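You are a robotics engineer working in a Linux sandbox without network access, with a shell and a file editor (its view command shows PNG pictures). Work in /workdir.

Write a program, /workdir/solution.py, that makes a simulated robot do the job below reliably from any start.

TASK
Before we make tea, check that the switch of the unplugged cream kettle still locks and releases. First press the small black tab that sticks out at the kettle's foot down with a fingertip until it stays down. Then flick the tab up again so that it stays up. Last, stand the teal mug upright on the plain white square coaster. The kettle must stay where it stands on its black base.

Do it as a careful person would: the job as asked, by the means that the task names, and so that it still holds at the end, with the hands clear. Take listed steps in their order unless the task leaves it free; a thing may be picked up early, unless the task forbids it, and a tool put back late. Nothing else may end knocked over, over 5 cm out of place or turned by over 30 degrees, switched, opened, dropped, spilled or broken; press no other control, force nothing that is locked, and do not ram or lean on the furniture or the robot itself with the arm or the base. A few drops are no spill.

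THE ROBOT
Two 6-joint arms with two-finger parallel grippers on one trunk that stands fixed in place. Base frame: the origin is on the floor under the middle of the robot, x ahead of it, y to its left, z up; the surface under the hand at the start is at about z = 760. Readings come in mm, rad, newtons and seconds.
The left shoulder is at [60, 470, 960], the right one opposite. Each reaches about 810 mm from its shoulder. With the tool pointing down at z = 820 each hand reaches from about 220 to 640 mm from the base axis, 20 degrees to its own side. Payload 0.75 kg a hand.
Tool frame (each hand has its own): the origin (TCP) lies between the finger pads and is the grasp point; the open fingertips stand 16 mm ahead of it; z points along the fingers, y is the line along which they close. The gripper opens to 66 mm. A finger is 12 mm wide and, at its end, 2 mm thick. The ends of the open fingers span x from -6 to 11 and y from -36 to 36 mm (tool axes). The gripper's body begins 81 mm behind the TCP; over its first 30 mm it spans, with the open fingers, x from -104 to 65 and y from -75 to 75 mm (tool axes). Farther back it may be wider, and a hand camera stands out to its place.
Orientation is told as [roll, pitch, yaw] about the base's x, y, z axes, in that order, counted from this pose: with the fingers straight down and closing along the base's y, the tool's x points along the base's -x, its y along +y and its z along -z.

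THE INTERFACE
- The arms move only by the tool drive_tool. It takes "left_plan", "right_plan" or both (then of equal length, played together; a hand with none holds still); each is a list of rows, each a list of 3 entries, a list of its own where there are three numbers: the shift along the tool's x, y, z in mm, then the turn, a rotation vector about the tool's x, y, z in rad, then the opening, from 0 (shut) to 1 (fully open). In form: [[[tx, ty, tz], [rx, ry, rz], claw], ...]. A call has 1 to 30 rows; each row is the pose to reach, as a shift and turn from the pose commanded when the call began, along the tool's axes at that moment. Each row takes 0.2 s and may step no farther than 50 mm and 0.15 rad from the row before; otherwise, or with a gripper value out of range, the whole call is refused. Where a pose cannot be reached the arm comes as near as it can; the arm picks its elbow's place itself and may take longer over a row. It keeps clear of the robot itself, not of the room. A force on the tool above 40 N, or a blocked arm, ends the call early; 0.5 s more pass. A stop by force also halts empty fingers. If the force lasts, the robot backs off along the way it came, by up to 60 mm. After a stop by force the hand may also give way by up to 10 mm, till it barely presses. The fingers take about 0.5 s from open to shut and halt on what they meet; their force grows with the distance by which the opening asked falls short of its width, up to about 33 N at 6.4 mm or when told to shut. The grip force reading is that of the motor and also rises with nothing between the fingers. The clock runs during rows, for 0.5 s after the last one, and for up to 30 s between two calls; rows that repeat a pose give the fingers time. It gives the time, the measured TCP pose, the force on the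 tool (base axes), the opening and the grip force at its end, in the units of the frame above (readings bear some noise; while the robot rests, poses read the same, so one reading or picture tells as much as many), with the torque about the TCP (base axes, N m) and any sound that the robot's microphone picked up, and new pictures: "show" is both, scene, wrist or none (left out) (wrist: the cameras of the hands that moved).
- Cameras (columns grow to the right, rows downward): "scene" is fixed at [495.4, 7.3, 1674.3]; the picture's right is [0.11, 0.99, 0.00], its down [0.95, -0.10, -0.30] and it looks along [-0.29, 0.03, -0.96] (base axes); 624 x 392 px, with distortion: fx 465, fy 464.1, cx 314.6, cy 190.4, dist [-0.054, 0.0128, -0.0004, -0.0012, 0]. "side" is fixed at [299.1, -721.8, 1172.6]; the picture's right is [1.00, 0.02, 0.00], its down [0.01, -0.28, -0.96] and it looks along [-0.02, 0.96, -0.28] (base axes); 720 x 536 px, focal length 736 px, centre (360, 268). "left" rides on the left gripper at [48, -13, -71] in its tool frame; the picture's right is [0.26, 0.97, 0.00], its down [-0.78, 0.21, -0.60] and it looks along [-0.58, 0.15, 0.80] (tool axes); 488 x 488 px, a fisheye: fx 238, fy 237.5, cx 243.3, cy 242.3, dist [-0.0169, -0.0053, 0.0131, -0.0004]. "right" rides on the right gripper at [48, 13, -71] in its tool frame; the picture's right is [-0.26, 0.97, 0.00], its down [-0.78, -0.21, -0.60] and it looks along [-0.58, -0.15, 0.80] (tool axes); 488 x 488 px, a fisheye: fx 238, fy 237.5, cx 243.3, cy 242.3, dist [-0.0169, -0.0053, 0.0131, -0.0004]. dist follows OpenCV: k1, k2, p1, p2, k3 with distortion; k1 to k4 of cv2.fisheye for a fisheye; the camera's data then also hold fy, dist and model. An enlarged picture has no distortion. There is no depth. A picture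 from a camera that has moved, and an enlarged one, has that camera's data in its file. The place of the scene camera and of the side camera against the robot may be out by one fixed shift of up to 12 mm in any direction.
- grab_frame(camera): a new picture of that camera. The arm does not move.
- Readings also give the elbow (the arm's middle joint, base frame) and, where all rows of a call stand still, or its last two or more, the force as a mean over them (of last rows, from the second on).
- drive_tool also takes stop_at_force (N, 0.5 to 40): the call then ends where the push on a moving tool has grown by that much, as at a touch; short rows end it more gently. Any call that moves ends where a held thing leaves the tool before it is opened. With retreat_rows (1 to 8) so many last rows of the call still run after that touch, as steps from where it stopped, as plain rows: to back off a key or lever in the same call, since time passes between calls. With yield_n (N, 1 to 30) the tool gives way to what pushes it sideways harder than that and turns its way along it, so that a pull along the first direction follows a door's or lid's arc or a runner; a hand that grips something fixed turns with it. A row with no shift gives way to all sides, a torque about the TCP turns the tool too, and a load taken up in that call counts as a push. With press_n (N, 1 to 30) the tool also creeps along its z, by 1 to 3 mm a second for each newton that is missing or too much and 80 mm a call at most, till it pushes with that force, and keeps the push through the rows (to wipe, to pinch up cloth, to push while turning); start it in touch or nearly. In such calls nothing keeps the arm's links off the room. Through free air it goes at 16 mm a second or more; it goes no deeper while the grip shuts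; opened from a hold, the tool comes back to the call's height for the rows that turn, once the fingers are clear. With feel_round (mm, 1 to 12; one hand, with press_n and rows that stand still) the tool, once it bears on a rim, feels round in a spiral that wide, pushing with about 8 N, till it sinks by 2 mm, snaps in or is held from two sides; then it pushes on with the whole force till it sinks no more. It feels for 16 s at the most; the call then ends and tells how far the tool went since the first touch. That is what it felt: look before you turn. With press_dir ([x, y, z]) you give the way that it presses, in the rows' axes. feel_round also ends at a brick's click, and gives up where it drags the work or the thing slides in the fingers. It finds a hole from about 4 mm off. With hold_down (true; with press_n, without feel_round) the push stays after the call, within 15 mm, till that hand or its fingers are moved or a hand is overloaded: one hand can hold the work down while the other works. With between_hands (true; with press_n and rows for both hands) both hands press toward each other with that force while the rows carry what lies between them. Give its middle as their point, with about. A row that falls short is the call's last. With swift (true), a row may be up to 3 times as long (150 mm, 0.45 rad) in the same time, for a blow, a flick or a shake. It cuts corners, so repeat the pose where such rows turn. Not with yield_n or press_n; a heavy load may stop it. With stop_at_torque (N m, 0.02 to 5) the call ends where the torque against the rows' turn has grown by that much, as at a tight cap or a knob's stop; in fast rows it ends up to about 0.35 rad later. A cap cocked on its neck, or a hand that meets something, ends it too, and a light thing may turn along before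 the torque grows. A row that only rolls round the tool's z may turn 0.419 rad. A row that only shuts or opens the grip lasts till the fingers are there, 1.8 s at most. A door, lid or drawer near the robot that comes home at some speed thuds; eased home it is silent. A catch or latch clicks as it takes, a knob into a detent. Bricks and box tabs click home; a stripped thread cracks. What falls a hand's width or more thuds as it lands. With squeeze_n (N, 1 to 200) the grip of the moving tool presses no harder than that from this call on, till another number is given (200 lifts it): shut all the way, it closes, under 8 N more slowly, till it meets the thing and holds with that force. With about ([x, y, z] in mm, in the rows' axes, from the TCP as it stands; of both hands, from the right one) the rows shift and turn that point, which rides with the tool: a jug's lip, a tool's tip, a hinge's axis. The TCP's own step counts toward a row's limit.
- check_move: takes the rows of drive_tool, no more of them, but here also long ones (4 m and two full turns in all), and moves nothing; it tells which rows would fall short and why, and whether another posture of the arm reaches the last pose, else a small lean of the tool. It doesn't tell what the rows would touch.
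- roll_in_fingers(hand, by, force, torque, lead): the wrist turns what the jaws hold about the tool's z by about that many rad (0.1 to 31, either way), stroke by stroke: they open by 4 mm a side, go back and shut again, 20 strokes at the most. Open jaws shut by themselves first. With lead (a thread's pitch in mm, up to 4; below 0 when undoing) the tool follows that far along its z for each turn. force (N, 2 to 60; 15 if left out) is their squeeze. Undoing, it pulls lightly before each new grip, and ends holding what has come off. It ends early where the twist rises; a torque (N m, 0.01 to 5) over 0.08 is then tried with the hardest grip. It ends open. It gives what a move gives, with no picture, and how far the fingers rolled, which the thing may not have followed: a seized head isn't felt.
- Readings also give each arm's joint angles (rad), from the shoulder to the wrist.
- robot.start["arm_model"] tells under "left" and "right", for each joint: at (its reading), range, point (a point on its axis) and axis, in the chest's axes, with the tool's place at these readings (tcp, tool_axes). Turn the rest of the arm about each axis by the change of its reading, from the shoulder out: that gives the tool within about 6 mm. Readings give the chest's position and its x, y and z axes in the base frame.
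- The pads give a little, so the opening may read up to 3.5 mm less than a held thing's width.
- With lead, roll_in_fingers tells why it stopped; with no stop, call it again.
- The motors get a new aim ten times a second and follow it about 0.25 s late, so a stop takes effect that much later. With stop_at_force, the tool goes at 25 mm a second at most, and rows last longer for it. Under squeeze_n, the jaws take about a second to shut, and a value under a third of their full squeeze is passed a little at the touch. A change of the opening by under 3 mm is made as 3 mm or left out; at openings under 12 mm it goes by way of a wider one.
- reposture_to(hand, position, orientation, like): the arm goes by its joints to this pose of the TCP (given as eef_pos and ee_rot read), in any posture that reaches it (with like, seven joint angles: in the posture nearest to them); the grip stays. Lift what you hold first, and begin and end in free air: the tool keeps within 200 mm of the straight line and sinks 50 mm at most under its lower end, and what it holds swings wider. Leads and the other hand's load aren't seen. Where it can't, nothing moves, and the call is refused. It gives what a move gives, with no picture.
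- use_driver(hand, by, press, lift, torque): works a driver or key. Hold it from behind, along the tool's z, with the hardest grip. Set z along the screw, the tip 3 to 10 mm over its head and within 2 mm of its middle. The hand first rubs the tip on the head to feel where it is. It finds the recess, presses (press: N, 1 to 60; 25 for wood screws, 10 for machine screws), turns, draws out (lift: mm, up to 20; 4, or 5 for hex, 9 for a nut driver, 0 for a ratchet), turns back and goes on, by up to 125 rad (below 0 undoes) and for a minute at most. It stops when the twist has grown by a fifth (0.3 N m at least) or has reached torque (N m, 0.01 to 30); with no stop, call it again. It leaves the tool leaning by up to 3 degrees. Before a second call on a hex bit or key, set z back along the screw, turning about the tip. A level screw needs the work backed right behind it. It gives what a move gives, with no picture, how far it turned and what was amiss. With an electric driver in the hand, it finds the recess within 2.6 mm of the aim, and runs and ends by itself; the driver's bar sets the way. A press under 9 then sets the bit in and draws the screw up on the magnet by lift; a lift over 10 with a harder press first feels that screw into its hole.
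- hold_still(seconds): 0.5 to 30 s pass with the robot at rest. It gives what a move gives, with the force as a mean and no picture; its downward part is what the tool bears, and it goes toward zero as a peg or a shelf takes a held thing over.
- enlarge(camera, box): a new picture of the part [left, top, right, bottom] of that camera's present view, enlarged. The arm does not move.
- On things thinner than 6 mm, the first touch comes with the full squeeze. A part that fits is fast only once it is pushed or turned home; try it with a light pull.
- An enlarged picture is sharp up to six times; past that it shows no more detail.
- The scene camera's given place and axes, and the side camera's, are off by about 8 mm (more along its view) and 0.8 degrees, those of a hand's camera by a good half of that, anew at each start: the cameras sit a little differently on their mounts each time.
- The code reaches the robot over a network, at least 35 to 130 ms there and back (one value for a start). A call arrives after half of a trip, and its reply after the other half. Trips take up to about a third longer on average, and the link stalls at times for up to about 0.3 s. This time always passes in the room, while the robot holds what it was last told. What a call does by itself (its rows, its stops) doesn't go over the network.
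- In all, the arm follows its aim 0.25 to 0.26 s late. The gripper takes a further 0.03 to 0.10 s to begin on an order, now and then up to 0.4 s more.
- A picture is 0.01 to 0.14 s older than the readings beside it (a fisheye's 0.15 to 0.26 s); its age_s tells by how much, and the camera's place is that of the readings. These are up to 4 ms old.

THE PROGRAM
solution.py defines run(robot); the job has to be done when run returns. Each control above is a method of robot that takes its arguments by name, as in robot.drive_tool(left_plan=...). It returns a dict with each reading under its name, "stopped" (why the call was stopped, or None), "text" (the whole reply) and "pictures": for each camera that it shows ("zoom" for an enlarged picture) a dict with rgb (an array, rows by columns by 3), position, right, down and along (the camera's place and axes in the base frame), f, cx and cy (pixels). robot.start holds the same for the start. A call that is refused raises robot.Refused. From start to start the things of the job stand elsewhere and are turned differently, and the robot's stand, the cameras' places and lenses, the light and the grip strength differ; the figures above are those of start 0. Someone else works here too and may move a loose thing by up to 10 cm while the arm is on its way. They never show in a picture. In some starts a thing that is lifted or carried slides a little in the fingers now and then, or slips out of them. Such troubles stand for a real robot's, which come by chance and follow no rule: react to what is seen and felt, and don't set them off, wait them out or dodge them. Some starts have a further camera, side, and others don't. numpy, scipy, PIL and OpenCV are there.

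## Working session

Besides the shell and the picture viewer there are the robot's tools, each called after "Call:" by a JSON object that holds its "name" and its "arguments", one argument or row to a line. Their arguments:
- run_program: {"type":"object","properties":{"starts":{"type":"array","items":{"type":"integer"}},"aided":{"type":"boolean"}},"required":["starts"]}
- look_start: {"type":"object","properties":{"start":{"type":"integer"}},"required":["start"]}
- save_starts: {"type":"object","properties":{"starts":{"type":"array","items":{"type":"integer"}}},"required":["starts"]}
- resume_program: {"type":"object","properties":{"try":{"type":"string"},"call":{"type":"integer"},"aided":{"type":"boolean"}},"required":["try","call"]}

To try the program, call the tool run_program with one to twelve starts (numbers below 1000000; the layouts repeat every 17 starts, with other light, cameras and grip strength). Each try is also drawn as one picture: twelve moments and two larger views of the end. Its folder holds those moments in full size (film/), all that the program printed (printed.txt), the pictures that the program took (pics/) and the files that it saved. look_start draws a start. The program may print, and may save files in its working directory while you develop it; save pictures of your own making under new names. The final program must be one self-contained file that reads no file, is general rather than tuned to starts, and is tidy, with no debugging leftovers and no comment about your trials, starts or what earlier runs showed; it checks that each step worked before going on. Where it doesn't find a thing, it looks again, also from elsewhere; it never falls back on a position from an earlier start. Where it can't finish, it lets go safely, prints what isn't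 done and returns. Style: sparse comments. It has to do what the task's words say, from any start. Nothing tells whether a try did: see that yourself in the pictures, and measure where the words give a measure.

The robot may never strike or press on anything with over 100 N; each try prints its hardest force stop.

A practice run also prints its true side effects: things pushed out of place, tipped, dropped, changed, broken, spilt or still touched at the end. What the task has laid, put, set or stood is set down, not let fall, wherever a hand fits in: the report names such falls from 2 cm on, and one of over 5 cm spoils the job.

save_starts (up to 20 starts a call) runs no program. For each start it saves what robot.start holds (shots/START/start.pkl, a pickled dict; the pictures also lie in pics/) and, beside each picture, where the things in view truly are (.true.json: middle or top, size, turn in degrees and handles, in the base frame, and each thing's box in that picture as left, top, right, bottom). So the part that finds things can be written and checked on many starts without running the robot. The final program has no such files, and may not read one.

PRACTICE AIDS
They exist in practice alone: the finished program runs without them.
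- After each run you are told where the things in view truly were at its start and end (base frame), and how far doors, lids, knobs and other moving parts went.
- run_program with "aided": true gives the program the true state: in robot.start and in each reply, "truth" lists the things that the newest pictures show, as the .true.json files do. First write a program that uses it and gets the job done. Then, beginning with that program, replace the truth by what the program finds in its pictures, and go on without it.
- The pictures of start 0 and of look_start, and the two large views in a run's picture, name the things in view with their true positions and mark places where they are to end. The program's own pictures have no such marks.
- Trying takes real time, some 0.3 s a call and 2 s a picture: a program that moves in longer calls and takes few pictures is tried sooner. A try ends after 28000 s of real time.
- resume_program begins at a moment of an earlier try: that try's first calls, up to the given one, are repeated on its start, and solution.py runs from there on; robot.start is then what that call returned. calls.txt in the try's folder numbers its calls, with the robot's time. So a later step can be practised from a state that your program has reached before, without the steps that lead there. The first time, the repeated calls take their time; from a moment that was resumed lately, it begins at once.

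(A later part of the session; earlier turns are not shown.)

Call:
{"name": "run_program", "arguments": {
  "starts": [126,159,161,176,178,183,184,177,170,171,172,173],
  "aided": false
}}

```text
start 126: the program ran to its end; ended at 150 s after 96 calls; force stops 0; side effects: none; picture: runs/016_start126/film.png
truly, at the start (base frame, mm): kettle switch middle [447.0, 119.0, 798.0], turned to 0.0 degrees (shut 0.0, open 14.0); mug middle [390.0, -164.0, 807.0], turned -13.0 degrees; blank coaster middle [460.0, 37.0, 762.0], turned -8.0 degrees; kettle lid middle [403.0, 220.0, 975.0], turned to -0.0 degrees (shut 0.0, open 82.0); kettle middle [431.0, 217.0, 874.0], turned -5.0 degrees; kettle base middle [400.0, 220.0, 771.0], turned -5.0 degrees; kettle cord middle [394.0, 373.0, 769.0]; gift tag middle [580.0, 50.0, 761.0], turned -86.0 degrees; gift tag middle [580.0, -20.0, 761.0], turned -88.0 degrees
truly, at the end (base frame, mm): kettle switch middle [447.0, 119.0, 798.0], turned to 0.0 degrees (shut 0.0, open 14.0); mug middle [480.0, 38.0, 811.0], turned 0.0 degrees; blank coaster middle [461.0, 37.0, 762.0], turned -8.0 degrees; kettle lid middle [404.0, 220.0, 975.0], turned to -0.0 degrees (shut 0.0, open 82.0); kettle plug middle [440.0, 420.0, 774.0], turned -90.0 degrees; kettle cord middle [394.0, 373.0, 769.0]; kettle middle [431.0, 217.0, 874.0], turned -5.0 degrees; tape dispenser middle [570.0, -430.0, 796.0], turned -90.0 degrees; seal press lever middle [687.0, 480.0, 912.0], turned to -0.0 degrees (shut 0.0, open 38.0); kettle base middle [400.0, 220.0, 771.0], turned -5.0 degrees; foil press power switch middle [655.0, -463.0, 796.0], slid to 0.0 (shut 0.0, open 12.0)
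truly, parts that move: kettle switch turns from 0 (shut) to 14 (open) degrees: 0 at the start, 0 to 14 on the way, 0 at the end; kettle lid turns from 0 (shut) to 82 (open) degrees: -0 at the start, -0 to -0 on the way, -0 at the end; seal press lever turns from 0 (shut) to 38 (open) degrees: -0 at the start, -0 to -0 on the way, -0 at the end; hole punch lever turns from 0 (shut) to 32 (open) degrees: -0 at the start, -0 to -0 on the way, -0 at the end; foil press power switch slides from 0 (shut) to 12 (open) mm: 0 at the start, 0 to 0 on the way, 0 at the end; embosser plate slides from 0 (shut) to 185 (open) mm: 0 at the start, 0 to 0 on the way, 0 at the end
96 done

start 159: the program ran to its end; ended at 219 s after 160 calls; force stops 0; side effects: none; picture: runs/016_start159/film.png
truly, at the start (base frame, mm): kettle switch middle [397.0, 169.0, 798.0], turned to 0.0 degrees (shut 0.0, open 14.0); mug middle [406.0, 58.0, 807.0], turned -1.0 degrees; blank coaster middle [256.0, 40.0, 762.0], turned 72.0 degrees; kettle lid middle [354.0, 270.0, 975.0], turned to -0.0 degrees (shut 0.0, open 82.0); kettle middle [381.0, 267.0, 874.0], turned -5.0 degrees; gift tag middle [530.0, 30.0, 761.0], turned -88.0 degrees; gift tag middle [530.0, 100.0, 761.0], turned -86.0 degrees; kettle base middle [350.0, 270.0, 771.0], turned -5.0 degrees; embosser plate middle [655.0, -170.0, 796.0], slid to 0.0 (shut 0.0, open 185.0); gift tag middle [645.0, 100.0, 761.0], turned -85.0 degrees; kettle cord middle [345.0, 423.0, 769.0]; bookmark middle [710.0, 20.0, 761.0], turned -90.0 degrees
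truly, at the end (base frame, mm): kettle switch middle [397.0, 169.0, 798.0], turned to 0.0 degrees (shut 0.0, open 14.0); mug middle [274.0, 44.0, 811.0], turned 14.0 degrees; blank coaster middle [256.0, 41.0, 762.0], turned 72.0 degrees; kettle lid middle [354.0, 270.0, 975.0], turned to -0.0 degrees (shut 0.0, open 82.0); kettle middle [381.0, 267.0, 874.0], turned -5.0 degrees; kettle plug middle [390.0, 470.0, 774.0], turned -90.0 degrees; kettle cord middle [345.0, 423.0, 769.0]; seal press lever middle [637.0, 530.0, 912.0], turned to -0.0 degrees (shut 0.0, open 38.0); kettle base middle [350.0, 270.0, 771.0], turned -5.0 degrees; tape dispenser middle [520.0, -380.0, 796.0], turned -90.0 degrees; foil press power switch middle [605.0, -413.0, 796.0], slid to 0.0 (shut 0.0, open 12.0); hole punch lever middle [638.0, 680.0, 883.0], turned to -0.0 degrees (shut 0.0, open 32.0)
truly, parts that move: kettle switch turns from 0 (shut) to 14 (open) degrees: 0 at the start, 0 to 14 on the way, 0 at the end; kettle lid turns from 0 (shut) to 82 (open) degrees: -0 at the start, -0 to -0 on the way, -0 at the end; embosser plate slides from 0 (shut) to 185 (open) mm: 0 at the start, 0 to 0 on the way, 0 at the end; hole punch lever turns from 0 (shut) to 32 (open) degrees: -0 at the start, -0 to -0 on the way, -0 at the end; seal press lever turns from 0 (shut) to 38 (open) degrees: -0 at the start, -0 to -0 on the way, -0 at the end; foil press power switch slides from 0 (shut) to 12 (open) mm: 0 at the start, 0 to 0 on the way, 0 at the end; embosser roller turns from 0 (shut) to 360 (open) degrees: 0 at the start, 0 to 0 on the way, 0 at the end
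160 done

start 161: the program ran to its end; ended at 172 s after 125 calls; force stops 0; side effects: none; picture: runs/016_start161/film.png
truly, at the start (base frame, mm): kettle switch middle [397.0, 69.0, 798.0], turned to 0.0 degrees (shut 0.0, open 14.0); mug middle [377.0, -71.0, 807.0], turned -48.0 degrees; blank coaster middle [255.0, -12.0, 762.0], turned 6.0 degrees; kettle lid middle [353.0, 170.0, 975.0], turned to -0.0 degrees (shut 0.0, open 82.0); kettle middle [381.0, 167.0, 874.0], turned -5.0 degrees; kettle base middle [350.0, 170.0, 771.0], turned -5.0 degrees; kettle cord middle [344.0, 323.0, 769.0]; gift tag middle [530.0, -70.0, 761.0], turned -88.0 degrees; gift tag middle [530.0, 0.0, 761.0], turned -86.0 degrees; kettle plug middle [390.0, 370.0, 774.0], turned -90.0 degrees; embosser plate middle [655.0, -270.0, 796.0], slid to 0.0 (shut 0.0, open 185.0); gift tag middle [645.0, 0.0, 761.0], turned -85.0 degrees; seal press lever middle [637.0, 430.0, 912.0], turned to -0.0 degrees (shut 0.0, open 38.0); card table left drawer middle [458.0, 345.0, 654.0], slid to 0.0 (shut 0.0, open 360.0)
truly, at the end (base frame, mm): kettle switch middle [397.0, 69.0, 798.0], turned to 0.0 degrees (shut 0.0, open 14.0); mug middle [271.0, -20.0, 811.0], turned -37.0 degrees; blank coaster middle [255.0, -12.0, 762.0], turned 6.0 degrees; kettle lid middle [354.0, 170.0, 975.0], turned to -0.0 degrees (shut 0.0, open 82.0); kettle plug middle [390.0, 370.0, 774.0], turned -90.0 degrees; kettle cord middle [344.0, 323.0, 769.0]; seal press lever middle [637.0, 430.0, 912.0], turned to -0.0 degrees (shut 0.0, open 38.0); tape dispenser middle [520.0, -480.0, 796.0], turned -90.0 degrees; kettle middle [381.0, 167.0, 874.0], turned -5.0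 degrees; hole punch lever middle [637.0, 580.0, 883.0], turned to -0.0 degrees (shut 0.0, open 32.0); foil press power switch middle [605.0, -513.0, 796.0], slid to 0.0 (shut 0.0, open 12.0); kettle base middle [350.0, 170.0, 771.0], turned -5.0 degrees; seal press ram middle [665.0, 430.0, 797.0], slid to -0.0 (shut 0.0, open 16.0)
truly, parts that move: kettle switch turns from 0 (shut) to 14 (open) degrees: 0 at the start, 0 to 14 on the way, 0 at the end; kettle lid turns from 0 (shut) to 82 (open) degrees: -0 at the start, -0 to -0 on the way, -0 at the end; embosser plate slides from 0 (shut) to 185 (open) mm: 0 at the start, 0 to 0 on the way, 0 at the end; seal press lever turns from 0 (shut) to 38 (open) degrees: -0 at the start, -0 to -0 on the way, -0 at the end; card table left drawer slides from 0 (shut) to 360 (open) mm: 0 at the start, 0 to 0 on the way, 0 at the end; hole punch lever turns from 0 (shut) to 32 (open) degrees: -0 at the start, -0 to -0 on the way, -0 at the end; foil press power switch slides from 0 (shut) to 12 (open) mm: 0 at the start, 0 to 0 on the way, 0 at the end; seal press ram slides from 0 (shut) to 16 (open) mm: -0 at the start, -0 to -0 on the way, -0 at the end
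125 done

start 176: the program ran to its end; ended at 195 s after 138 calls; force stops 0; side effects: none; picture: runs/016_start176/film.png
truly, at the start (base frame, mm): kettle switch middle [397.0, 169.0, 798.0], turned to 0.0 degrees (shut 0.0, open 14.0); mug middle [406.0, 58.0, 807.0], turned -1.0 degrees; blank coaster middle [256.0, 40.0, 762.0], turned 72.0 degrees; kettle lid middle [354.0, 270.0, 975.0], turned to -0.0 degrees (shut 0.0, open 82.0); kettle middle [381.0, 267.0, 874.0], turned -5.0 degrees; kettle base middle [350.0, 270.0, 771.0], turned -5.0 degrees; kettle cord middle [345.0, 423.0, 769.0]; kettle plug middle [390.0, 470.0, 774.0], turned -90.0 degrees; gift tag middle [530.0, 30.0, 761.0], turned -88.0 degrees; gift tag middle [530.0, 100.0, 761.0], turned -86.0 degrees
truly, at the end (base frame, mm): kettle switch middle [397.0, 169.0, 798.0], turned to 0.0 degrees (shut 0.0, open 14.0); mug middle [276.0, 43.0, 811.0], turned 2.0 degrees; blank coaster middle [256.0, 40.0, 762.0], turned 72.0 degrees; kettle lid middle [354.0, 270.0, 975.0], turned to -0.0 degrees (shut 0.0, open 82.0); kettle middle [381.0, 267.0, 874.0], turned -5.0 degrees; kettle plug middle [390.0, 470.0, 774.0], turned -90.0 degrees; kettle cord middle [345.0, 423.0, 769.0]; seal press lever middle [637.0, 530.0, 912.0], turned to -0.0 degrees (shut 0.0, open 38.0); tape dispenser middle [520.0, -380.0, 796.0], turned -90.0 degrees; kettle base middle [350.0, 270.0, 771.0], turned -5.0 degrees; foil press power switch middle [605.0, -413.0, 796.0], slid to 0.0 (shut 0.0, open 12.0); hole punch lever middle [638.0, 680.0, 883.0], turned to -0.0 degrees (shut 0.0, open 32.0)
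truly, parts that move: kettle switch turns from 0 (shut) to 14 (open) degrees: 0 at the start, 0 to 14 on the way, 0 at the end; kettle lid turns from 0 (shut) to 82 (open) degrees: -0 at the start, -0 to -0 on the way, -0 at the end; seal press lever turns from 0 (shut) to 38 (open) degrees: -0 at the start, -0 to -0 on the way, -0 at the end; hole punch lever turns from 0 (shut) to 32 (open) degrees: -0 at the start, -0 to -0 on the way, -0 at the end; foil press power switch slides from 0 (shut) to 12 (open) mm: 0 at the start, 0 to 0 on the way, 0 at the end; embosser plate slides from 0 (shut) to 185 (open) mm: 0 at the start, 0 to 0 on the way, 0 at the end; embosser roller turns from 0 (shut) to 360 (open) degrees: 0 at the start, 0 to 0 on the way, 0 at the end
15 the hand's camera does not make out the mug
138 done

start 178: the program ran to its end; ended at 173 s after 125 calls; force stops 0; side effects: none; picture: runs/016_start178/film.png
truly, at the start (base frame, mm): kettle switch middle [397.0, 69.0, 798.0], turned to 0.0 degrees (shut 0.0, open 14.0); mug middle [377.0, -71.0, 807.0], turned -48.0 degrees; blank coaster middle [255.0, -12.0, 762.0], turned 6.0 degrees; kettle lid middle [353.0, 170.0, 975.0], turned to -0.0 degrees (shut 0.0, open 82.0); kettle middle [381.0, 167.0, 874.0], turned -5.0 degrees; gift tag middle [530.0, -70.0, 761.0], turned -88.0 degrees; kettle base middle [350.0, 170.0, 771.0], turned -5.0 degrees; gift tag middle [530.0, 0.0, 761.0], turned -86.0 degrees; kettle cord middle [344.0, 323.0, 769.0]; kettle plug middle [390.0, 370.0, 774.0], turned -90.0 degrees; embosser plate middle [655.0, -270.0, 796.0], slid to 0.0 (shut 0.0, open 185.0); gift tag middle [645.0, 0.0, 761.0], turned -85.0 degrees
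truly, at the end (base frame, mm): kettle switch middle [397.0, 69.0, 798.0], turned to 0.0 degrees (shut 0.0, open 14.0); mug middle [272.0, -21.0, 811.0], turned -37.0 degrees; blank coaster middle [255.0, -12.0, 762.0], turned 6.0 degrees; kettle lid middle [354.0, 170.0, 975.0], turned to -0.0 degrees (shut 0.0, open 82.0); kettle plug middle [390.0, 370.0, 774.0], turned -90.0 degrees; seal press lever middle [637.0, 430.0, 912.0], turned to -0.0 degrees (shut 0.0, open 38.0); kettle cord middle [344.0, 323.0, 769.0]; tape dispenser middle [520.0, -480.0, 796.0], turned -90.0 degrees; kettle middle [381.0, 167.0, 874.0], turned -5.0 degrees; hole punch lever middle [637.0, 580.0, 883.0], turned to -0.0 degrees (shut 0.0, open 32.0); kettle base middle [350.0, 170.0, 771.0], turned -5.0 degrees; seal press ram middle [665.0, 430.0, 797.0], slid to -0.0 (shut 0.0, open 16.0)
truly, parts that move: kettle switch turns from 0 (shut) to 14 (open) degrees: 0 at the start, 0 to 14 on the way, 0 at the end; kettle lid turns from 0 (shut) to 82 (open) degrees: -0 at the start, -0 to -0 on the way, -0 at the end; embosser plate slides from 0 (shut) to 185 (open) mm: 0 at the start, 0 to 0 on the way, 0 at the end; seal press lever turns from 0 (shut) to 38 (open) degrees: -0 at the start, -0 to -0 on the way, -0 at the end; hole punch lever turns from 0 (shut) to 32 (open) degrees: -0 at the start, -0 to -0 on the way, -0 at the end; foil press power switch slides from 0 (shut) to 12 (open) mm: 0 at the start, 0 to 0 on the way, 0 at the end; seal press ram slides from 0 (shut) to 16 (open) mm: -0 at the start, -0 to -0 on the way, -0 at the end; embosser roller turns from 0 (shut) to 360 (open) degrees: 0 at the start, 0 to 0 on the way, 0 at the end
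125 done

start 183: the program ran to its end; ended at 160 s after 126 calls; force stops 0; side effects: none; picture: runs/016_start183/film.png
truly, at the start (base frame, mm): kettle switch middle [447.0, 69.0, 798.0], turned to 0.0 degrees (shut 0.0, open 14.0); mug middle [457.0, -92.0, 807.0], turned -104.0 degrees; blank coaster middle [331.0, -184.0, 762.0], turned -51.0 degrees; kettle lid middle [403.0, 170.0, 975.0], turned to -0.0 degrees (shut 0.0, open 82.0); kettle middle [431.0, 167.0, 874.0], turned -5.0 degrees; kettle base middle [400.0, 170.0, 771.0], turned -5.0 degrees; kettle cord middle [394.0, 323.0, 769.0]; kettle plug middle [440.0, 370.0, 774.0], turned -90.0 degrees; gift tag middle [580.0, 0.0, 761.0], turned -86.0 degrees
truly, at the end (base frame, mm): kettle switch middle [447.0, 69.0, 798.0], turned to 0.0 degrees (shut 0.0, open 14.0); mug middle [329.0, -200.0, 811.0], turned -105.0 degrees; blank coaster middle [332.0, -184.0, 762.0], turned -51.0 degrees; kettle lid middle [404.0, 170.0, 975.0], turned to -0.0 degrees (shut 0.0, open 82.0); kettle plug middle [440.0, 370.0, 774.0], turned -90.0 degrees; kettle cord middle [394.0, 323.0, 769.0]; kettle middle [431.0, 168.0, 874.0], turned -5.0 degrees; tape dispenser middle [570.0, -480.0, 796.0], turned -90.0 degrees; seal press lever middle [687.0, 430.0, 912.0], turned to -0.0 degrees (shut 0.0, open 38.0); hole punch lever middle [687.0, 580.0, 883.0], turned to -0.0 degrees (shut 0.0, open 32.0); kettle base middle [400.0, 170.0, 771.0], turned -5.0 degrees
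truly, parts that move: kettle switch turns from 0 (shut) to 14 (open) degrees: 0 at the start, 0 to 14 on the way, 0 at the end; kettle lid turns from 0 (shut) to 82 (open) degrees: -0 at the start, -0 to -0 on the way, -0 at the end; seal press lever turns from 0 (shut) to 38 (open) degrees: -0 at the start, -0 to -0 on the way, -0 at the end; hole punch lever turns from 0 (shut) to 32 (open) degrees: -0 at the start, -0 to -0 on the way, -0 at the end; foil press power switch slides from 0 (shut) to 12 (open) mm: 0 at the start, 0 to 0 on the way, 0 at the end; embosser plate slides from 0 (shut) to 185 (open) mm: 0 at the start, 0 to 0 on the way, 0 at the end; embosser roller turns from 0 (shut) to 360 (open) degrees: 0 at the start, 0 to 0 on the way, 0 at the end; embosser crank turns from 0 (shut) to 800 (open) degrees: 0 at the start, 0 to 0 on the way, 0 at the end
126 done

start 184: the program ran to its end; ended at 138 s after 98 calls; force stops 0; side effects: none; picture: runs/016_start184/film.png
truly, at the start (base frame, mm): kettle switch middle [397.0, 69.0, 798.0], turned to 0.0 degrees (shut 0.0, open 14.0); mug middle [441.0, -170.0, 807.0], turned -50.0 degrees; blank coaster middle [270.0, -26.0, 762.0], turned 140.0 degrees; kettle lid middle [354.0, 170.0, 975.0], turned to -0.0 degrees (shut 0.0, open 82.0); kettle middle [381.0, 167.0, 874.0], turned -5.0 degrees; kettle base middle [350.0, 170.0, 771.0], turned -5.0 degrees; kettle cord middle [345.0, 323.0, 769.0]; kettle plug middle [390.0, 370.0, 774.0], turned -90.0 degrees; gift tag middle [530.0, 0.0, 761.0], turned -86.0 degrees; gift tag middle [530.0, -70.0, 761.0], turned -88.0 degrees; gift tag middle [645.0, 0.0, 761.0], turned -85.0 degrees; seal press lever middle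 [637.0, 430.0, 912.0], turned to -0.0 degrees (shut 0.0, open 38.0)
truly, at the end (base frame, mm): kettle switch middle [397.0, 69.0, 798.0], turned to 0.0 degrees (shut 0.0, open 14.0); mug middle [288.0, -30.0, 811.0], turned -24.0 degrees; blank coaster middle [270.0, -26.0, 762.0], turned 140.0 degrees; kettle lid middle [354.0, 170.0, 975.0], turned to -0.0 degrees (shut 0.0, open 82.0); kettle plug middle [390.0, 370.0, 774.0], turned -90.0 degrees; kettle cord middle [345.0, 323.0, 769.0]; seal press lever middle [637.0, 430.0, 912.0], turned to -0.0 degrees (shut 0.0, open 38.0); tape dispenser middle [520.0, -480.0, 796.0], turned -90.0 degrees; kettle middle [381.0, 167.0, 874.0], turned -5.0 degrees; hole punch lever middle [638.0, 580.0, 883.0], turned to -0.0 degrees (shut 0.0, open 32.0); kettle base middle [350.0, 170.0, 771.0], turned -5.0 degrees
truly, parts that move: kettle switch turns from 0 (shut) to 14 (open) degrees: 0 at the start, 0 to 14 on the way, 0 at the end; kettle lid turns from 0 (shut) to 82 (open) degrees: -0 at the start, -0 to -0 on the way, -0 at the end; seal press lever turns from 0 (shut) to 38 (open) degrees: -0 at the start, -0 to -0 on the way, -0 at the end; hole punch lever turns from 0 (shut) to 32 (open) degrees: -0 at the start, -0 to -0 on the way, -0 at the end; embosser plate slides from 0 (shut) to 185 (open) mm: 0 at the start, 0 to 0 on the way, 0 at the end; embosser roller turns from 0 (shut) to 360 (open) degrees: 0 at the start, 0 to 0 on the way, 0 at the end
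98 done

start 177: the program ran to its end; ended at 129 s after 91 calls; force stops 0; side effects: none; picture: runs/016_start177/film.png
truly, at the start (base frame, mm): kettle switch middle [447.0, 119.0, 798.0], turned to 0.0 degrees (shut 0.0, open 14.0); mug middle [390.0, -164.0, 807.0], turned -13.0 degrees; blank coaster middle [460.0, 37.0, 762.0], turned -8.0 degrees; kettle lid middle [403.0, 220.0, 975.0], turned to -0.0 degrees (shut 0.0, open 82.0); kettle middle [431.0, 217.0, 874.0], turned -5.0 degrees; kettle base middle [400.0, 220.0, 771.0], turned -5.0 degrees; kettle cord middle [394.0, 373.0, 769.0]; gift tag middle [580.0, -20.0, 761.0], turned -88.0 degrees; kettle plug middle [440.0, 420.0, 774.0], turned -90.0 degrees; gift tag middle [580.0, 50.0, 761.0], turned -86.0 degrees
truly, at the end (base frame, mm): kettle switch middle [447.0, 119.0, 798.0], turned to 0.0 degrees (shut 0.0, open 14.0); mug middle [479.0, 48.0, 811.0], turned 24.0 degrees; blank coaster middle [460.0, 37.0, 762.0], turned -8.0 degrees; kettle lid middle [403.0, 220.0, 975.0], turned to -0.0 degrees (shut 0.0, open 82.0); kettle plug middle [440.0, 420.0, 774.0], turned -90.0 degrees; kettle cord middle [394.0, 373.0, 769.0]; kettle middle [431.0, 217.0, 874.0], turned -5.0 degrees; tape dispenser middle [570.0, -430.0, 796.0], turned -90.0 degrees; seal press lever middle [687.0, 480.0, 912.0], turned to -0.0 degrees (shut 0.0, open 38.0); kettle base middle [400.0, 220.0, 771.0], turned -5.0 degrees; foil press power switch middle [655.0, -463.0, 796.0], slid to 0.0 (shut 0.0, open 12.0)
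truly, parts that move: kettle switch turns from 0 (shut) to 14 (open) degrees: 0 at the start, 0 to 14 on the way, 0 at the end; kettle lid turns from 0 (shut) to 82 (open) degrees: -0 at the start, -0 to -0 on the way, -0 at the end; seal press lever turns from 0 (shut) to 38 (open) degrees: -0 at the start, -0 to -0 on the way, -0 at the end; foil press power switch slides from 0 (shut) to 12 (open) mm: 0 at the start, 0 to 0 on the way, 0 at the end; card table left drawer slides from 0 (shut) to 360 (open) mm: 0 at the start, 0 to 0 on the way, 0 at the end; embosser plate slides from 0 (shut) to 185 (open) mm: 0 at the start, 0 to 0 on the way, 0 at the end; card table right drawer slides from 0 (shut) to 360 (open) mm: 0 at the start, 0 to 0 on the way, 0 at the end; embosser roller turns from 0 (shut) to 360 (open) degrees: 0 at the start, 0 to 0 on the way, 0 at the end
91 done

start 170: the program ran to its end; ended at 129 s after 90 calls; force stops 0; side effects: none; picture: runs/016_start170/film.png
truly, at the start (base frame, mm): kettle switch middle [397.0, 169.0, 798.0], turned to 0.0 degrees (shut 0.0, open 14.0); mug middle [418.0, -135.0, 807.0], turned -41.0 degrees; blank coaster middle [292.0, 1.0, 762.0], turned 0.0 degrees; kettle lid middle [354.0, 270.0, 975.0], turned to -0.0 degrees (shut 0.0, open 82.0); kettle middle [381.0, 267.0, 874.0], turned -5.0 degrees; gift tag middle [530.0, 30.0, 761.0], turned -88.0 degrees; kettle base middle [350.0, 270.0, 771.0], turned -5.0 degrees; gift tag middle [530.0, 100.0, 761.0], turned -86.0 degrees; embosser plate middle [655.0, -170.0, 796.0], slid to 0.0 (shut 0.0, open 185.0); tape dispenser middle [520.0, -380.0, 796.0], turned -90.0 degrees; kettle cord middle [345.0, 423.0,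 769.0]; gift tag middle [645.0, 100.0, 761.0], turned -85.0 degrees
truly, at the end (base frame, mm): kettle switch middle [397.0, 169.0, 798.0], turned to 0.0 degrees (shut 0.0, open 14.0); mug middle [309.0, -5.0, 811.0], turned -26.0 degrees; blank coaster middle [293.0, 1.0, 762.0], turned 0.0 degrees; kettle lid middle [354.0, 270.0, 975.0], turned to -0.0 degrees (shut 0.0, open 82.0); kettle middle [381.0, 267.0, 874.0], turned -5.0 degrees; kettle plug middle [390.0, 470.0, 774.0], turned -90.0 degrees; kettle cord middle [345.0, 423.0, 769.0]; seal press lever middle [637.0, 530.0, 912.0], turned to -0.0 degrees (shut 0.0, open 38.0); kettle base middle [350.0, 270.0, 771.0], turned -5.0 degrees; tape dispenser middle [520.0, -380.0, 796.0], turned -90.0 degrees; foil press power switch middle [605.0, -413.0, 796.0], slid to 0.0 (shut 0.0, open 12.0); hole punch lever middle [638.0, 680.0, 883.0], turned to -0.0 degrees (shut 0.0, open 32.0)
truly, parts that move: kettle switch turns from 0 (shut) to 14 (open) degrees: 0 at the start, 0 to 14 on the way, 0 at the end; kettle lid turns from 0 (shut) to 82 (open) degrees: -0 at the start, -0 to -0 on the way, -0 at the end; embosser plate slides from 0 (shut) to 185 (open) mm: 0 at the start, 0 to 0 on the way, 0 at the end; seal press lever turns from 0 (shut) to 38 (open) degrees: -0 at the start, -0 to -0 on the way, -0 at the end; hole punch lever turns from 0 (shut) to 32 (open) degrees: -0 at the start, -0 to -0 on the way, -0 at the end; foil press power switch slides from 0 (shut) to 12 (open) mm: 0 at the start, 0 to 0 on the way, 0 at the end; card table left drawer slides from 0 (shut) to 360 (open) mm: 0 at the start, 0 to 0 on the way, 0 at the end; embosser roller turns from 0 (shut) to 360 (open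) degrees: 0 at the start, 0 to 0 on the way, 0 at the end
90 done

start 171: the program ran to its end; ended at 189 s after 131 calls; force stops 0; side effects: none; picture: runs/016_start171/film.png
truly, at the start (base frame, mm): kettle switch middle [447.0, 119.0, 798.0], turned to 0.0 degrees (shut 0.0, open 14.0); mug middle [474.0, -110.0, 807.0], turned -73.0 degrees; blank coaster middle [305.0, -26.0, 762.0], turned -160.0 degrees; kettle lid middle [404.0, 220.0, 975.0], turned to -0.0 degrees (shut 0.0, open 82.0); kettle middle [431.0, 217.0, 874.0], turned -5.0 degrees; kettle base middle [400.0, 220.0, 771.0], turned -5.0 degrees; kettle cord middle [395.0, 373.0, 769.0]; kettle plug middle [440.0, 420.0, 774.0], turned -90.0 degrees; gift tag middle [580.0, 50.0, 761.0], turned -86.0 degrees; gift tag middle [580.0, -20.0, 761.0], turned -88.0 degrees
truly, at the end (base frame, mm): kettle switch middle [447.0, 119.0, 798.0], turned to 0.0 degrees (shut 0.0, open 14.0); mug middle [318.0, -41.0, 811.0], turned -53.0 degrees; blank coaster middle [305.0, -26.0, 762.0], turned -160.0 degrees; kettle lid middle [403.0, 220.0, 975.0], turned to -0.0 degrees (shut 0.0, open 82.0); kettle plug middle [440.0, 420.0, 774.0], turned -90.0 degrees; kettle middle [431.0, 217.0, 874.0], turned -5.0 degrees; tape dispenser middle [570.0, -430.0, 796.0], turned -90.0 degrees; seal press lever middle [687.0, 480.0, 912.0], turned to -0.0 degrees (shut 0.0, open 38.0); kettle base middle [400.0, 220.0, 771.0], turned -5.0 degrees; foil press power switch middle [655.0, -463.0, 796.0], slid to 0.0 (shut 0.0, open 12.0)
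truly, parts that move: kettle switch turns from 0 (shut) to 14 (open) degrees: 0 at the start, 0 to 14 on the way, 0 at the end; kettle lid turns from 0 (shut) to 82 (open) degrees: -0 at the start, -0 to -0 on the way, -0 at the end; seal press lever turns from 0 (shut) to 38 (open) degrees: -0 at the start, -0 to -0 on the way, -0 at the end; foil press power switch slides from 0 (shut) to 12 (open) mm: 0 at the start, 0 to 0 on the way, 0 at the end; embosser plate slides from 0 (shut) to 185 (open) mm: 0 at the start, 0 to 0 on the way, 0 at the end; embosser roller turns from 0 (shut) to 360 (open) degrees: 0 at the start, 0 to 0 on the way, 0 at the end
131 done

start 172: the program ran to its end; ended at 139 s after 94 calls; force stops 0; side effects: none; picture: runs/016_start172/film.png
truly, at the start (base frame, mm): kettle switch middle [447.0, 169.0, 798.0], turned to 0.0 degrees (shut 0.0, open 14.0); mug middle [504.0, -96.0, 807.0], turned -17.0 degrees; blank coaster middle [338.0, -41.0, 762.0], turned -10.0 degrees; kettle lid middle [403.0, 270.0, 975.0], turned to -0.0 degrees (shut 0.0, open 82.0); kettle middle [431.0, 267.0, 874.0], turned -5.0 degrees; kettle base middle [400.0, 270.0, 771.0], turned -5.0 degrees; kettle cord middle [394.0, 423.0, 769.0]; gift tag middle [580.0, 100.0, 761.0], turned -86.0 degrees; gift tag middle [580.0, 30.0, 761.0], turned -88.0 degrees; gift tag middle [695.0, 100.0, 761.0], turned -85.0 degrees
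truly, at the end (base frame, mm): kettle switch middle [447.0, 169.0, 798.0], turned to 0.0 degrees (shut 0.0, open 14.0); mug middle [356.0, -39.0, 811.0], turned 1.0 degrees; blank coaster middle [339.0, -40.0, 762.0], turned -11.0 degrees; kettle lid middle [404.0, 270.0, 975.0], turned to -0.0 degrees (shut 0.0, open 82.0); kettle middle [431.0, 267.0, 874.0], turned -5.0 degrees; kettle base middle [400.0, 270.0, 771.0], turned -5.0 degrees; tape dispenser middle [570.0, -380.0, 796.0], turned -90.0 degrees; seal press lever middle [687.0, 530.0, 912.0], turned to -0.0 degrees (shut 0.0, open 38.0); foil press power switch middle [655.0, -413.0, 796.0], slid to 0.0 (shut 0.0, open 12.0)
truly, parts that move: kettle switch turns from 0 (shut) to 14 (open) degrees: 0 at the start, 0 to 14 on the way, 0 at the end; kettle lid turns from 0 (shut) to 82 (open) degrees: -0 at the start, -0 to -0 on the way, -0 at the end; seal press lever turns from 0 (shut) to 38 (open) degrees: -0 at the start, -0 to -0 on the way, -0 at the end; foil press power switch slides from 0 (shut) to 12 (open) mm: 0 at the start, 0 to 0 on the way, 0 at the end; embosser plate slides from 0 (shut) to 185 (open) mm: 0 at the start, 0 to 0 on the way, 0 at the end; seal press ram slides from 0 (shut) to 16 (open) mm: -0 at the start, -0 to -0 on the way, -0 at the end; embosser roller turns from 0 (shut) to 360 (open) degrees: 0 at the start, 0 to 0 on the way, 0 at the end; embosser crank turns from 0 (shut) to 800 (open) degrees: 0 at the start, 0 to 0 on the way, 0 at the end
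94 done

start 173: the program ran to its end; ended at 141 s after 94 calls; force stops 0; side effects: none; picture: runs/016_start173/film.png
truly, at the start (base frame, mm): kettle switch middle [447.0, 169.0, 798.0], turned to 0.0 degrees (shut 0.0, open 14.0); mug middle [437.0, -126.0, 807.0], turned 177.0 degrees; blank coaster middle [421.0, 2.0, 762.0], turned -70.0 degrees; kettle lid middle [404.0, 270.0, 975.0], turned to -0.0 degrees (shut 0.0, open 82.0); kettle middle [431.0, 267.0, 874.0], turned -5.0 degrees; gift tag middle [580.0, 30.0, 761.0], turned -88.0 degrees; kettle base middle [400.0, 270.0, 771.0], turned -5.0 degrees; gift tag middle [580.0, 100.0, 761.0], turned -86.0 degrees; embosser plate middle [705.0, -170.0, 796.0], slid to 0.0 (shut 0.0, open 185.0); tape dispenser middle [570.0, -380.0, 796.0], turned -90.0 degrees
truly, at the end (base frame, mm): kettle switch middle [447.0, 169.0, 798.0], turned to 0.0 degrees (shut 0.0, open 14.0); mug middle [409.0, -7.0, 811.0], turned -146.0 degrees; blank coaster middle [422.0, 2.0, 762.0], turned -70.0 degrees; kettle lid middle [404.0, 270.0, 975.0], turned to -0.0 degrees (shut 0.0, open 82.0); kettle middle [431.0, 267.0, 874.0], turned -5.0 degrees; kettle base middle [400.0, 270.0, 771.0], turned -5.0 degrees; tape dispenser middle [570.0, -380.0, 796.0], turned -90.0 degrees; seal press lever middle [687.0, 530.0, 912.0], turned to -0.0 degrees (shut 0.0, open 38.0); foil press power switch middle [655.0, -413.0, 796.0], slid to 0.0 (shut 0.0, open 12.0)
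truly, parts that move: kettle switch turns from 0 (shut) to 14 (open) degrees: 0 at the start, 0 to 14 on the way, 0 at the end; kettle lid turns from 0 (shut) to 82 (open) degrees: -0 at the start, -0 to -0 on the way, -0 at the end; embosser plate slides from 0 (shut) to 185 (open) mm: 0 at the start, 0 to 0 on the way, 0 at the end; seal press lever turns from 0 (shut) to 38 (open) degrees: -0 at the start, -0 to -0 on the way, -0 at the end; foil press power switch slides from 0 (shut) to 12 (open) mm: 0 at the start, 0 to 0 on the way, 0 at the end; seal press ram slides from 0 (shut) to 16 (open) mm: -0 at the start, -0 to -0 on the way, -0 at the end; embosser roller turns from 0 (shut) to 360 (open) degrees: 0 at the start, 0 to 0 on the way, 0 at the end; embosser crank turns from 0 (shut) to 800 (open) degrees: 0 at the start, 0 to 0 on the way, 0 at the end
94 done
```

```bash
cd /workdir && python dev/sum.py 016; echo; grep -v ' tip ' runs/016_start176/notes.txt | cut -c1-170 | head -30; echo;  grep -v ' tip ' runs/016_start171/notes.txt | cut -c1-170
```

```text
016_start126 cal ['0.94', '1.0'] sw n23 min 0.78 mug n6 min 0.62 held min 0.64 depth (20, 20) ['[25.  73.6 80.6] -1']   []
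016_start159 cal ['0.94', '1.0'] sw n21 min 0.86 mug n21 min 0.65 held min 0.56 depth (21, 1) ['[ 5.  71.9 59.7] -1', '[ 5.  90.6 84.2] -1', '[ 5.  48.9 68.6] -1']   []
016_start161 cal ['0.93', '0.98'] sw n20 min 0.73 mug n12 min 0.66 held min 0.55 depth (21, 20) ['[ 5.  54.6 42.8] -1', '[ 5.  44.8 68. ] -1']   []
016_start170 cal ['0.92', '0.98'] sw n21 min 0.82 mug n6 min 0.68 held min 0.60 depth (22, 21) ['[ 5.  46.  63.6] -1']   []
016_start171 cal ['0.91', '0.99'] sw n20 min 0.73 mug n15 min 0.60 held min 0.49 depth (22, 16) ['[ 5.  59.5 56.4] -1', '[ 5.  41.3 60.6] -1']   []
016_start172 cal ['0.98', '0.97'] sw n23 min 0.84 mug n6 min 0.71 held min 0.76 depth (23, 21) ['[ 5.  41.9 57.1] -1']   []
016_start173 cal ['0.83', '0.99'] sw n21 min 0.81 mug n6 min 0.66 held min 0.44 depth (25, 24) ['[ 5.  27.7 69. ] -1']   []
016_start176 cal ['0.88', '0.89'] sw n21 min 0.86 mug n15 min 0.14 held min 0.60 depth (23, 21) ['[ 5.  57.1 40.4] -1', '[ 5.  41.7 70.2] -1']   ["15 PRINT the hand's camera does not make out the mug"]
016_start177 cal ['0.91', '0.97'] sw n20 min 0.86 mug n6 min 0.77 held min 0.78 depth (22, 20) ['[25.  15.3 52. ] -1']   []
016_start178 cal ['0.89', '0.94'] sw n20 min 0.81 mug n12 min 0.65 held min 0.59 depth (23, 12) ['[ 5.  53.1 41.2] -1', '[ 5.  42.  66.2] -1']   []
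016_start183 cal ['0.91', '0.93'] sw n24 min 0.84 mug n12 min 0.58 held min 0.49 depth (23, 21) ['[ 5.  60.  45.1] -1', '[ 5.  30.6 46.9] -1']   []
016_start184 cal ['0.96', '1.0'] sw n23 min 0.78 mug n6 min 0.71 held min 0.67 depth (21, 18) ['[ 5.  41.7 65.3] -1']   []

4 cal left 0.88488257
8 cal right 0.8905951
9 survey [339.7 272.7   0. ] 294.0 [375.7  64.  760. ] [244.5  42.7 764. ]
11 mug sup 0.98 n124 foot [385.   64.1 760. ] lean 0.0 C [244.5  42.7] w 66.0 depth -109 
11 coas sup 0.97 n35 foot [385.   64.1 760. ] lean 0.0 C [255.   49.9] w 66.0 depth -110 True
13 mug sup 0.97 n122 foot [385.2  62.9 760. ] lean 0.0 C [255.   49.9] w 66.0 depth -67 
15 mug sup 0.14 n112 foot [385.2  62.9 760. ] lean 0.0 C [255.   49.9] w 66.0 depth -31 EXC
15 log failed take AttributeError("'NoneType' object has no attribute 'tilt'")
15 PRINT the hand's camera does not make out the mug
18 survey [339.7 272.7   0. ] 294.0 [351.  -20.5 760. ] [244.4  42.6 764. ]
20 mug sup 0.95 n123 foot [360.6 -23.6 760. ] lean 0.0 C [244.4  42.6] w 66.0 depth -113 
20 coas sup 1.00 n80 foot [360.6 -23.6 760. ] lean 0.0 C [258.2  47.5] w 66.0 depth -115 True
22 mug sup 0.97 n115 foot [362.1 -24.6 760. ] lean 0.0 C [258.2  47.5] w 66.0 depth -64 
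24 mug sup 0.98 n108 foot [361.4 -24.4 760. ] lean 0.0 C [258.2  47.5] w 66.0 depth -31 
26 mug sup 0.94 n103 foot [361.  -24.4 760. ] lean 0.0 C [258.2  47.5] w 66.0 depth -2 
28 mug sup 0.98 n98 foot [361.1 -24.3 760. ] lean 0.0 C [258.2  47.5] w 66.0 depth 20 
29 hold [ 5.  57.1 40.4] -1 spot [ 450. -138.  760.]
31 held sup 0.96 n67 foot [357.6 -28.1 769. ] lean 2.0 C [258.2  47.5] w 4.8 depth 21 
33 held sup 0.91 n67 foot [356.8 -26.5 779.9] lean 0.4 C [258.2  47.5] w 4.8 depth 21 
35 held sup 0.84 n67 foot [384.3 -58.6 780.2] lean 0.3 C [258.2  47.5] w 4.8 depth 21 
37 held sup 0.82 n67 foot [409.8 -91.1 780.2] lean 0.4 C [258.2  47.5] w 4.8 depth 22 
39 held sup 0.83 n67 foot [ 435.9 -122.4  779.4] lean 0.2 C [258.2  47.5] w 4.8 depth 22 
41 held sup 0.89 n67 foot [ 450.4 -138.2  779. ] lean 0.4 C [258.2  47.5] w 4.8 depth 22 
45 set down [ 451.2 -138.3  761.6]
49 mug sup 0.96 n112 foot [ 451.6 -139.5  760. ] lean 0.0 C [258.2  47.5] w 66.0 depth -49 
49 coas sup 1.00 n40 foot [ 451.6 -139.5  760. ] lean 0.0 C [263.5  44.9] w 66.0 depth -49 True
52 survey [339.7 272.7   0. ] 294.0 [ 437.7 -133.5  760. ] [244.4  42.6 764. ]
70 PRINT    text: heard: click
90 PRINT    text: heard: click
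102 survey [350.4 264.9   0. ] 295.0 [ 437.6 -133.3  760. ] [244.4  42.6 764. ]

4 cal left 0.91549647
8 cal right 0.9960613
9 survey [395.5 233.6   0. ] 295.0 [463.2 -73.1 760. ] [304.7 -10.8 764. ]
11 mug sup 0.90 n121 foot [463.2 -99.  760. ] lean 0.0 C [304.7 -10.8] w 66.0 depth -109 
11 coas sup 1.00 n80 foot [463.2 -99.  760. ] lean 0.0 C [305.2 -24.5] w 66.0 depth -113 True
13 mug sup 0.93 n113 foot [463.8 -99.  760. ] lean 0.0 C [305.2 -24.5] w 66.0 depth -61 
15 mug sup 0.88 n107 foot [463.8 -99.  760. ] lean 0.0 C [305.2 -24.5] w 66.0 depth -33 
17 mug sup 0.79 n102 foot [463.3 -99.2 760. ] lean 0.0 C [305.2 -24.5] w 66.0 depth -2 
19 mug sup 0.78 n97 foot [462.6 -99.1 760. ] lean 0.0 C [305.2 -24.5] w 66.0 depth 21 
20 hold [ 5.  59.5 56.4] -1 spot [ 396. -174.  760.]
22 held sup 0.78 n66 foot [457.5 -98.5 769.7] lean 2.5 C [305.2 -24.5] w 4.3 depth 22 
24 held sup 0.77 n70 foot [ 457.1 -101.   775.5] lean 2.4 C [305.2 -24.5] w 4.6 depth 16 
26 held sup 0.73 n69 foot [ 431.4 -133.8  779. ] lean 0.7 C [305.2 -24.5] w 4.3 depth 16 
28 held sup 0.75 n69 foot [ 403.5 -164.7  780.8] lean 0.1 C [305.2 -24.5] w 4.3 depth 16 
30 held sup 0.75 n69 foot [ 396.4 -172.8  779.4] lean 0.3 C [305.2 -24.5] w 4.3 depth 16 
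34 set down [ 396.9 -172.8  759.9]
38 mug sup 0.92 n112 foot [ 397.2 -172.8  760. ] lean 0.0 C [305.2 -24.5] w 66.0 depth -55 
38 coas sup 1.00 n51 foot [ 397.2 -172.8  760. ] lean 0.0 C [311.3 -26.1] w 66.0 depth -57 True
41 survey [395.5 233.6   0. ] 295.0 [ 399.2 -144.4  760. ] [304.7 -10.8 764. ]
57 PRINT    text: heard: click
77 PRINT    text: heard: click
89 survey [403.5 234.3   0. ] 296.0 [ 399.2 -144.4  760. ] [304.7 -10.8 764. ]
91 mug sup 0.98 n122 foot [ 395.6 -173.   760. ] lean 0.0 C [304.7 -10.8] w 66.0 depth -109 
91 coas sup 1.00 n80 foot [ 395.6 -173.   760. ] lean 0.0 C [308.7 -28.2] w 66.0 depth -113 True
93 mug sup 0.95 n112 foot [ 397.  -173.2  760. ] lean 0.0 C [308.7 -28.2] w 66.0 depth -61 
95 mug sup 0.92 n90 foot [ 444.3 -131.8  760. ] lean 0.0 C [308.7 -28.2] w 66.0 depth -33 
98 mug sup 0.91 n121 foot [ 454.8 -118.4  760. ] lean 0.0 C [308.7 -28.2] w 66.0 depth -109 
98 coas sup 1.00 n80 foot [ 454.8 -118.4  760. ] lean 0.0 C [307.6 -25. ] w 66.0 depth -113 True
100 mug sup 1.00 n114 foot [ 454.8 -118.3  760. ] lean 0.0 C [307.6 -25. ] w 66.0 depth -65 
102 mug sup 0.96 n106 foot [ 454.4 -118.1  760. ] lean 0.0 C [307.6 -25. ] w 66.0 depth -31 
104 mug sup 0.91 n101 foot [ 454.5 -118.   760. ] lean 0.0 C [307.6 -25. ] w 66.0 depth -3 
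106 mug sup 0.84 n99 foot [ 454.  -117.6  760. ] lean 0.0 C [307.6 -25. ] w 66.0 depth 20 
107 hold [ 5.  41.3 60.6] -1 spot None
109 held sup 0.88 n67 foot [ 447.6 -116.8  769.3] lean 2.3 C [307.6 -25. ] w 5.0 depth 21 
109 coas sup 1.00 n48 foot [ 447.7 -116.8  771.2] lean 2.9 C [307.3 -23.7] w 5.0 depth 21 True
111 held sup 0.84 n67 foot [ 449.9 -115.6  780.4] lean 0.7 C [307.3 -23.7] w 5.0 depth 20 
111 coas sup 1.00 n46 foot [ 450.  -115.6  780.4] lean 0.7 C [308.  -24.1] w 5.0 depth 20 True
113 held sup 0.78 n67 foot [414.6 -93.3 778.9] lean 0.3 C [308.  -24.1] w 5.0 depth 21 
113 coas sup 1.00 n80 foot [414.7 -93.3 779.5] lean 0.5 C [306.9 -26.4] w 5.0 depth 21 True
115 held sup 0.78 n67 foot [378.5 -71.3 780. ] lean 0.1 C [306.9 -26.4] w 5.0 depth 21 
115 coas sup 1.00 n70 foot [378.6 -71.3 779.5] lean 0.1 C [305.9 -29.3] w 5.0 depth 21 True
117 held sup 0.62 n67 foot [341.4 -50.7 779.2] lean 0.2 C [305.9 -29.3] w 5.0 depth 21 
117 coas sup 1.00 n46 foot [341.4 -50.7 779.1] lean 0.2 C [304.6 -32.6] w 5.0 depth 21 True
119 held sup 0.49 n67 foot [304.7 -32.4 778.4] lean 0.4 C [304.6 -32.6] w 5.0 depth 21 
119 coas sup 1.00 n40 foot [304.7 -32.5 777.4] lean 0.4 C [303.9 -35.2] w 5.0 depth 21 True
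121 held sup 0.49 n67 foot [304.8 -36.4 778.7] lean 0.2 C [303.9 -35.2] w 5.0 depth 21 
121 coas sup 1.00 n40 foot [304.8 -36.4 779.5] lean 0.2 C [304.  -36.4] w 5.0 depth 21 True
125 set down [305.2 -36.5 765.7]
129 mug sup 0.60 n112 foot [305.7 -36.6 764. ] lean 0.0 C [304.  -36.4] w 66.0 depth -49 
129 coas sup 1.00 n39 foot [305.7 -36.6 764. ] lean 0.0 C [305.  -36.4] w 66.0 depth -51 True
131 PRINT done
```

```bash
cd /workdir && grep -v ' tip ' runs/016_start159/notes.txt | cut -c1-150; ls runs/016_start159/pics | head -5
```

```text
4 cal left 0.94435596
8 cal right 1.0
9 survey [350.7 279.7   0. ] 295.0 [390.8  71.9 760. ] [257.7  50.4 764. ]
11 mug sup 0.98 n122 foot [384.6  62.5 760. ] lean 0.0 C [257.7  50.4] w 65.9 depth -109 
11 coas sup 1.00 n14 foot [384.6  62.5 760. ] lean 0.0 C [257.7  50.4] w 65.9 depth -109 False
13 mug sup 0.95 n122 foot [385.  62. 760.] lean 0.0 C [257.7  50.4] w 65.9 depth -66 
15 mug sup 0.89 n67 foot [369.3   4.7 760. ] lean 0.0 C [257.7  50.4] w 65.9 depth -35 
18 mug sup 0.88 n116 foot [366.8 -11.7 760. ] lean 0.0 C [257.7  50.4] w 65.9 depth -111 
18 coas sup 1.00 n80 foot [366.8 -11.7 760. ] lean 0.0 C [257.9  46.1] w 65.9 depth -114 True
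20 mug sup 0.93 n112 foot [369.9 -11.9 760. ] lean 0.0 C [257.9  46.1] w 65.9 depth -62 
22 mug sup 0.95 n107 foot [369.1 -11.8 760. ] lean 0.0 C [257.9  46.1] w 65.9 depth -35 
24 mug sup 0.93 n101 foot [368.8 -11.9 760. ] lean 0.0 C [257.9  46.1] w 65.9 depth -1 
26 mug sup 0.95 n98 foot [368.8 -11.9 760. ] lean 0.0 C [257.9  46.1] w 65.9 depth 18 
28 hold [ 5.  71.9 59.7] -1 spot [468. -66. 760.]
30 held sup 0.98 n64 foot [363.4 -15.6 768.8] lean 1.3 C [257.9  46.1] w 4.0 depth 21 
32 held sup 0.92 n64 foot [364.8 -15.7 780. ] lean 0.0 C [257.9  46.1] w 4.0 depth 21 
34 held sup 0.89 n63 foot [402.4 -34.8 783.1] lean 1.1 C [257.9  46.1] w 3.6 depth 21 
36 held sup 0.83 n63 foot [439.1 -49.9 778.7] lean 0.4 C [257.9  46.1] w 3.6 depth 21 
38 held sup 0.77 n63 foot [466.7 -67.6 778.7] lean 0.3 C [257.9  46.1] w 3.6 depth 21 
42 set down [467.6 -67.  760.1]
46 mug sup 0.95 n111 foot [468.4 -67.3 760. ] lean 0.0 C [257.9  46.1] w 65.9 depth -48 
46 coas sup 0.98 n53 foot [468.4 -67.3 760. ] lean 0.0 C [263.1  47.7] w 65.9 depth -50 True
49 survey [350.7 279.7   0. ] 295.0 [468.3 -52.6 760. ] [257.7  50.4 764. ]
67 PRINT    text: heard: click
87 PRINT    text: heard: click
99 survey [353.7 266.2   0. ] 295.0 [468.3 -52.7 760. ] [257.7  50.4 764. ]
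101 mug sup 0.86 n115 foot [467.7 -68.1 760. ] lean 0.0 C [257.7  50.4] w 65.9 depth -109 
101 coas sup 0.88 n42 foot [467.7 -68.1 760. ] lean 0.0 C [263.4  46.9] w 65.9 depth -109 True
103 mug sup 0.92 n115 foot [469.7 -68.1 760. ] lean 0.0 C [263.4  46.9] w 65.9 depth -66 
105 mug sup 0.92 n109 foot [469.5 -68.8 760. ] lean 0.0 C [263.4  46.9] w 65.9 depth -34 
107 mug sup 0.89 n101 foot [469.1 -68.9 760. ] lean 0.0 C [263.4  46.9] w 65.9 depth -3 
109 mug sup 0.89 n97 foot [468.6 -69.4 760. ] lean 0.0 C [263.4  46.9] w 65.9 depth 21 
110 hold [ 5.  90.6 84.2] -1 spot None
112 held sup 0.85 n67 foot [462.4 -71.9 764.1] lean 4.3 C [263.4  46.9] w 3.2 depth 12 
112 coas sup 0.84 n52 foot [462.4 -71.9 763.7] lean 4.6 C [263.6  44.6] w 3.2 depth 12 True
114 held sup 0.88 n67 foot [463.  -70.2 775.4] lean 0.2 C [263.6  44.6] w 3.6 depth 12 
114 coas sup 0.84 n54 foot [463.  -70.1 774.8] lean 0.5 C [263.4  45.3] w 3.6 depth 12 True
116 held sup 0.84 n73 foot [428.8 -48.2 771.8] lean 2.6 C [263.4  45.3] w 4.0 depth 1 
116 coas sup 0.93 n43 foot [428.9 -48.2 772.2] lean 2.3 C [261.   45.9] w 4.0 depth 1 True
119 set down [428.2 -48.  761. ]
123 mug sup 0.95 n121 foot [429.2 -47.5 760. ] lean 0.0 C [261.   45.9] w 65.9 depth -72 
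123 coas sup 0.88 n33 foot [429.2 -47.5 760. ] lean 0.0 C [262.9  47.2] w 65.9 depth -73 True
125 mug sup 0.89 n119 foot [427.2 -46.8 760. ] lean 0.0 C [262.9  47.2] w 65.9 depth -109 
125 coas sup 0.95 n77 foot [427.2 -46.8 760. ] lean 0.0 C [261.6  47.9] w 65.9 depth -111 True
127 mug sup 0.89 n112 foot [429.1 -47.3 760. ] lean 0.0 C [261.6  47.9] w 65.9 depth -64 
129 mug sup 0.93 n107 foot [428.7 -47.  760. ] lean 0.0 C [261.6  47.9] w 65.9 depth -35 
131 mug sup 0.91 n103 foot [428.9 -46.7 760. ] lean 0.0 C [261.6  47.9] w 65.9 depth -2 
133 mug sup 0.87 n99 foot [428.6 -46.3 760. ] lean 0.0 C [261.6  47.9] w 65.9 depth 19 
134 hold [ 5.  48.9 68.6] -1 spot None
136 held sup 0.84 n63 foot [423.7 -48.5 768.9] lean 1.5 C [261.6  47.9] w 4.7 depth 21 
136 coas sup 1.00 n43 foot [423.7 -48.5 770.2] lean 1.5 C [262.5  47.4] w 4.7 depth 21 True
138 held sup 0.86 n63 foot [424.6 -47.5 780.8] lean 0.5 C [262.5  47.4] w 4.7 depth 21 
138 coas sup 1.00 n44 foot [424.6 -47.5 780.2] lean 0.5 C [262.3  47.5] w 4.7 depth 21 True
140 held sup 0.84 n63 foot [389.2 -26.4 778.7] lean 0.1 C [262.3  47.5] w 4.7 depth 21 
140 coas sup 1.00 n67 foot [389.4 -26.4 778.1] lean 0.7 C [261.3  47.3] w 4.7 depth 21 True
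142 held sup 0.95 n63 foot [352.6  -5.1 775.8] lean 0.7 C [261.3  47.3] w 4.7 depth 20 
142 coas sup 0.95 n78 foot [352.7  -5.  776.3] lean 0.8 C [260.5  46.9] w 4.7 depth 20 True
144 held sup 0.80 n63 foot [316.3  14.6 777.7] lean 0.9 C [260.5  46.9] w 4.7 depth 18 
144 coas sup 1.00 n50 foot [316.3  14.7 777.6] lean 1.0 C [259.7  45.9] w 4.7 depth 18 True
146 held sup 0.69 n63 foot [281.6  34.1 779.7] lean 0.2 C [259.7  45.9] w 4.3 depth 18 
146 coas sup 1.00 n43 foot [281.6  34.1 779.9] lean 0.2 C [258.7  45. ] w 4.3 depth 18 True
148 held sup 0.61 n63 foot [259.8  49.1 783.3] lean 0.8 C [258.7  45. ] w 4.3 depth 18 
148 coas sup 1.00 n43 foot [259.8  49.1 784. ] lean 0.7 C [257.9  45.1] w 4.3 depth 18 True
150 held sup 0.56 n63 foot [257.6  41.8 776.8] lean 0.6 C [257.9  45.1] w 4.3 depth 18 
150 coas sup 0.98 n40 foot [257.6  41.8 776.9] lean 0.6 C [257.7  44.1] w 4.3 depth 18 True
154 set down [258.1  44.2 764.7]
158 mug sup 0.65 n112 foot [258.4  44.9 764. ] lean 0.0 C [257.7  44.1] w 65.9 depth -53 
158 coas sup 1.00 n46 foot [258.4  44.9 764. ] lean 0.0 C [258.3  46.1] w 65.9 depth -53 True
160 PRINT done
000_left.json
000_left.png
000_right.json
000_right.png
000_scene.json
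```

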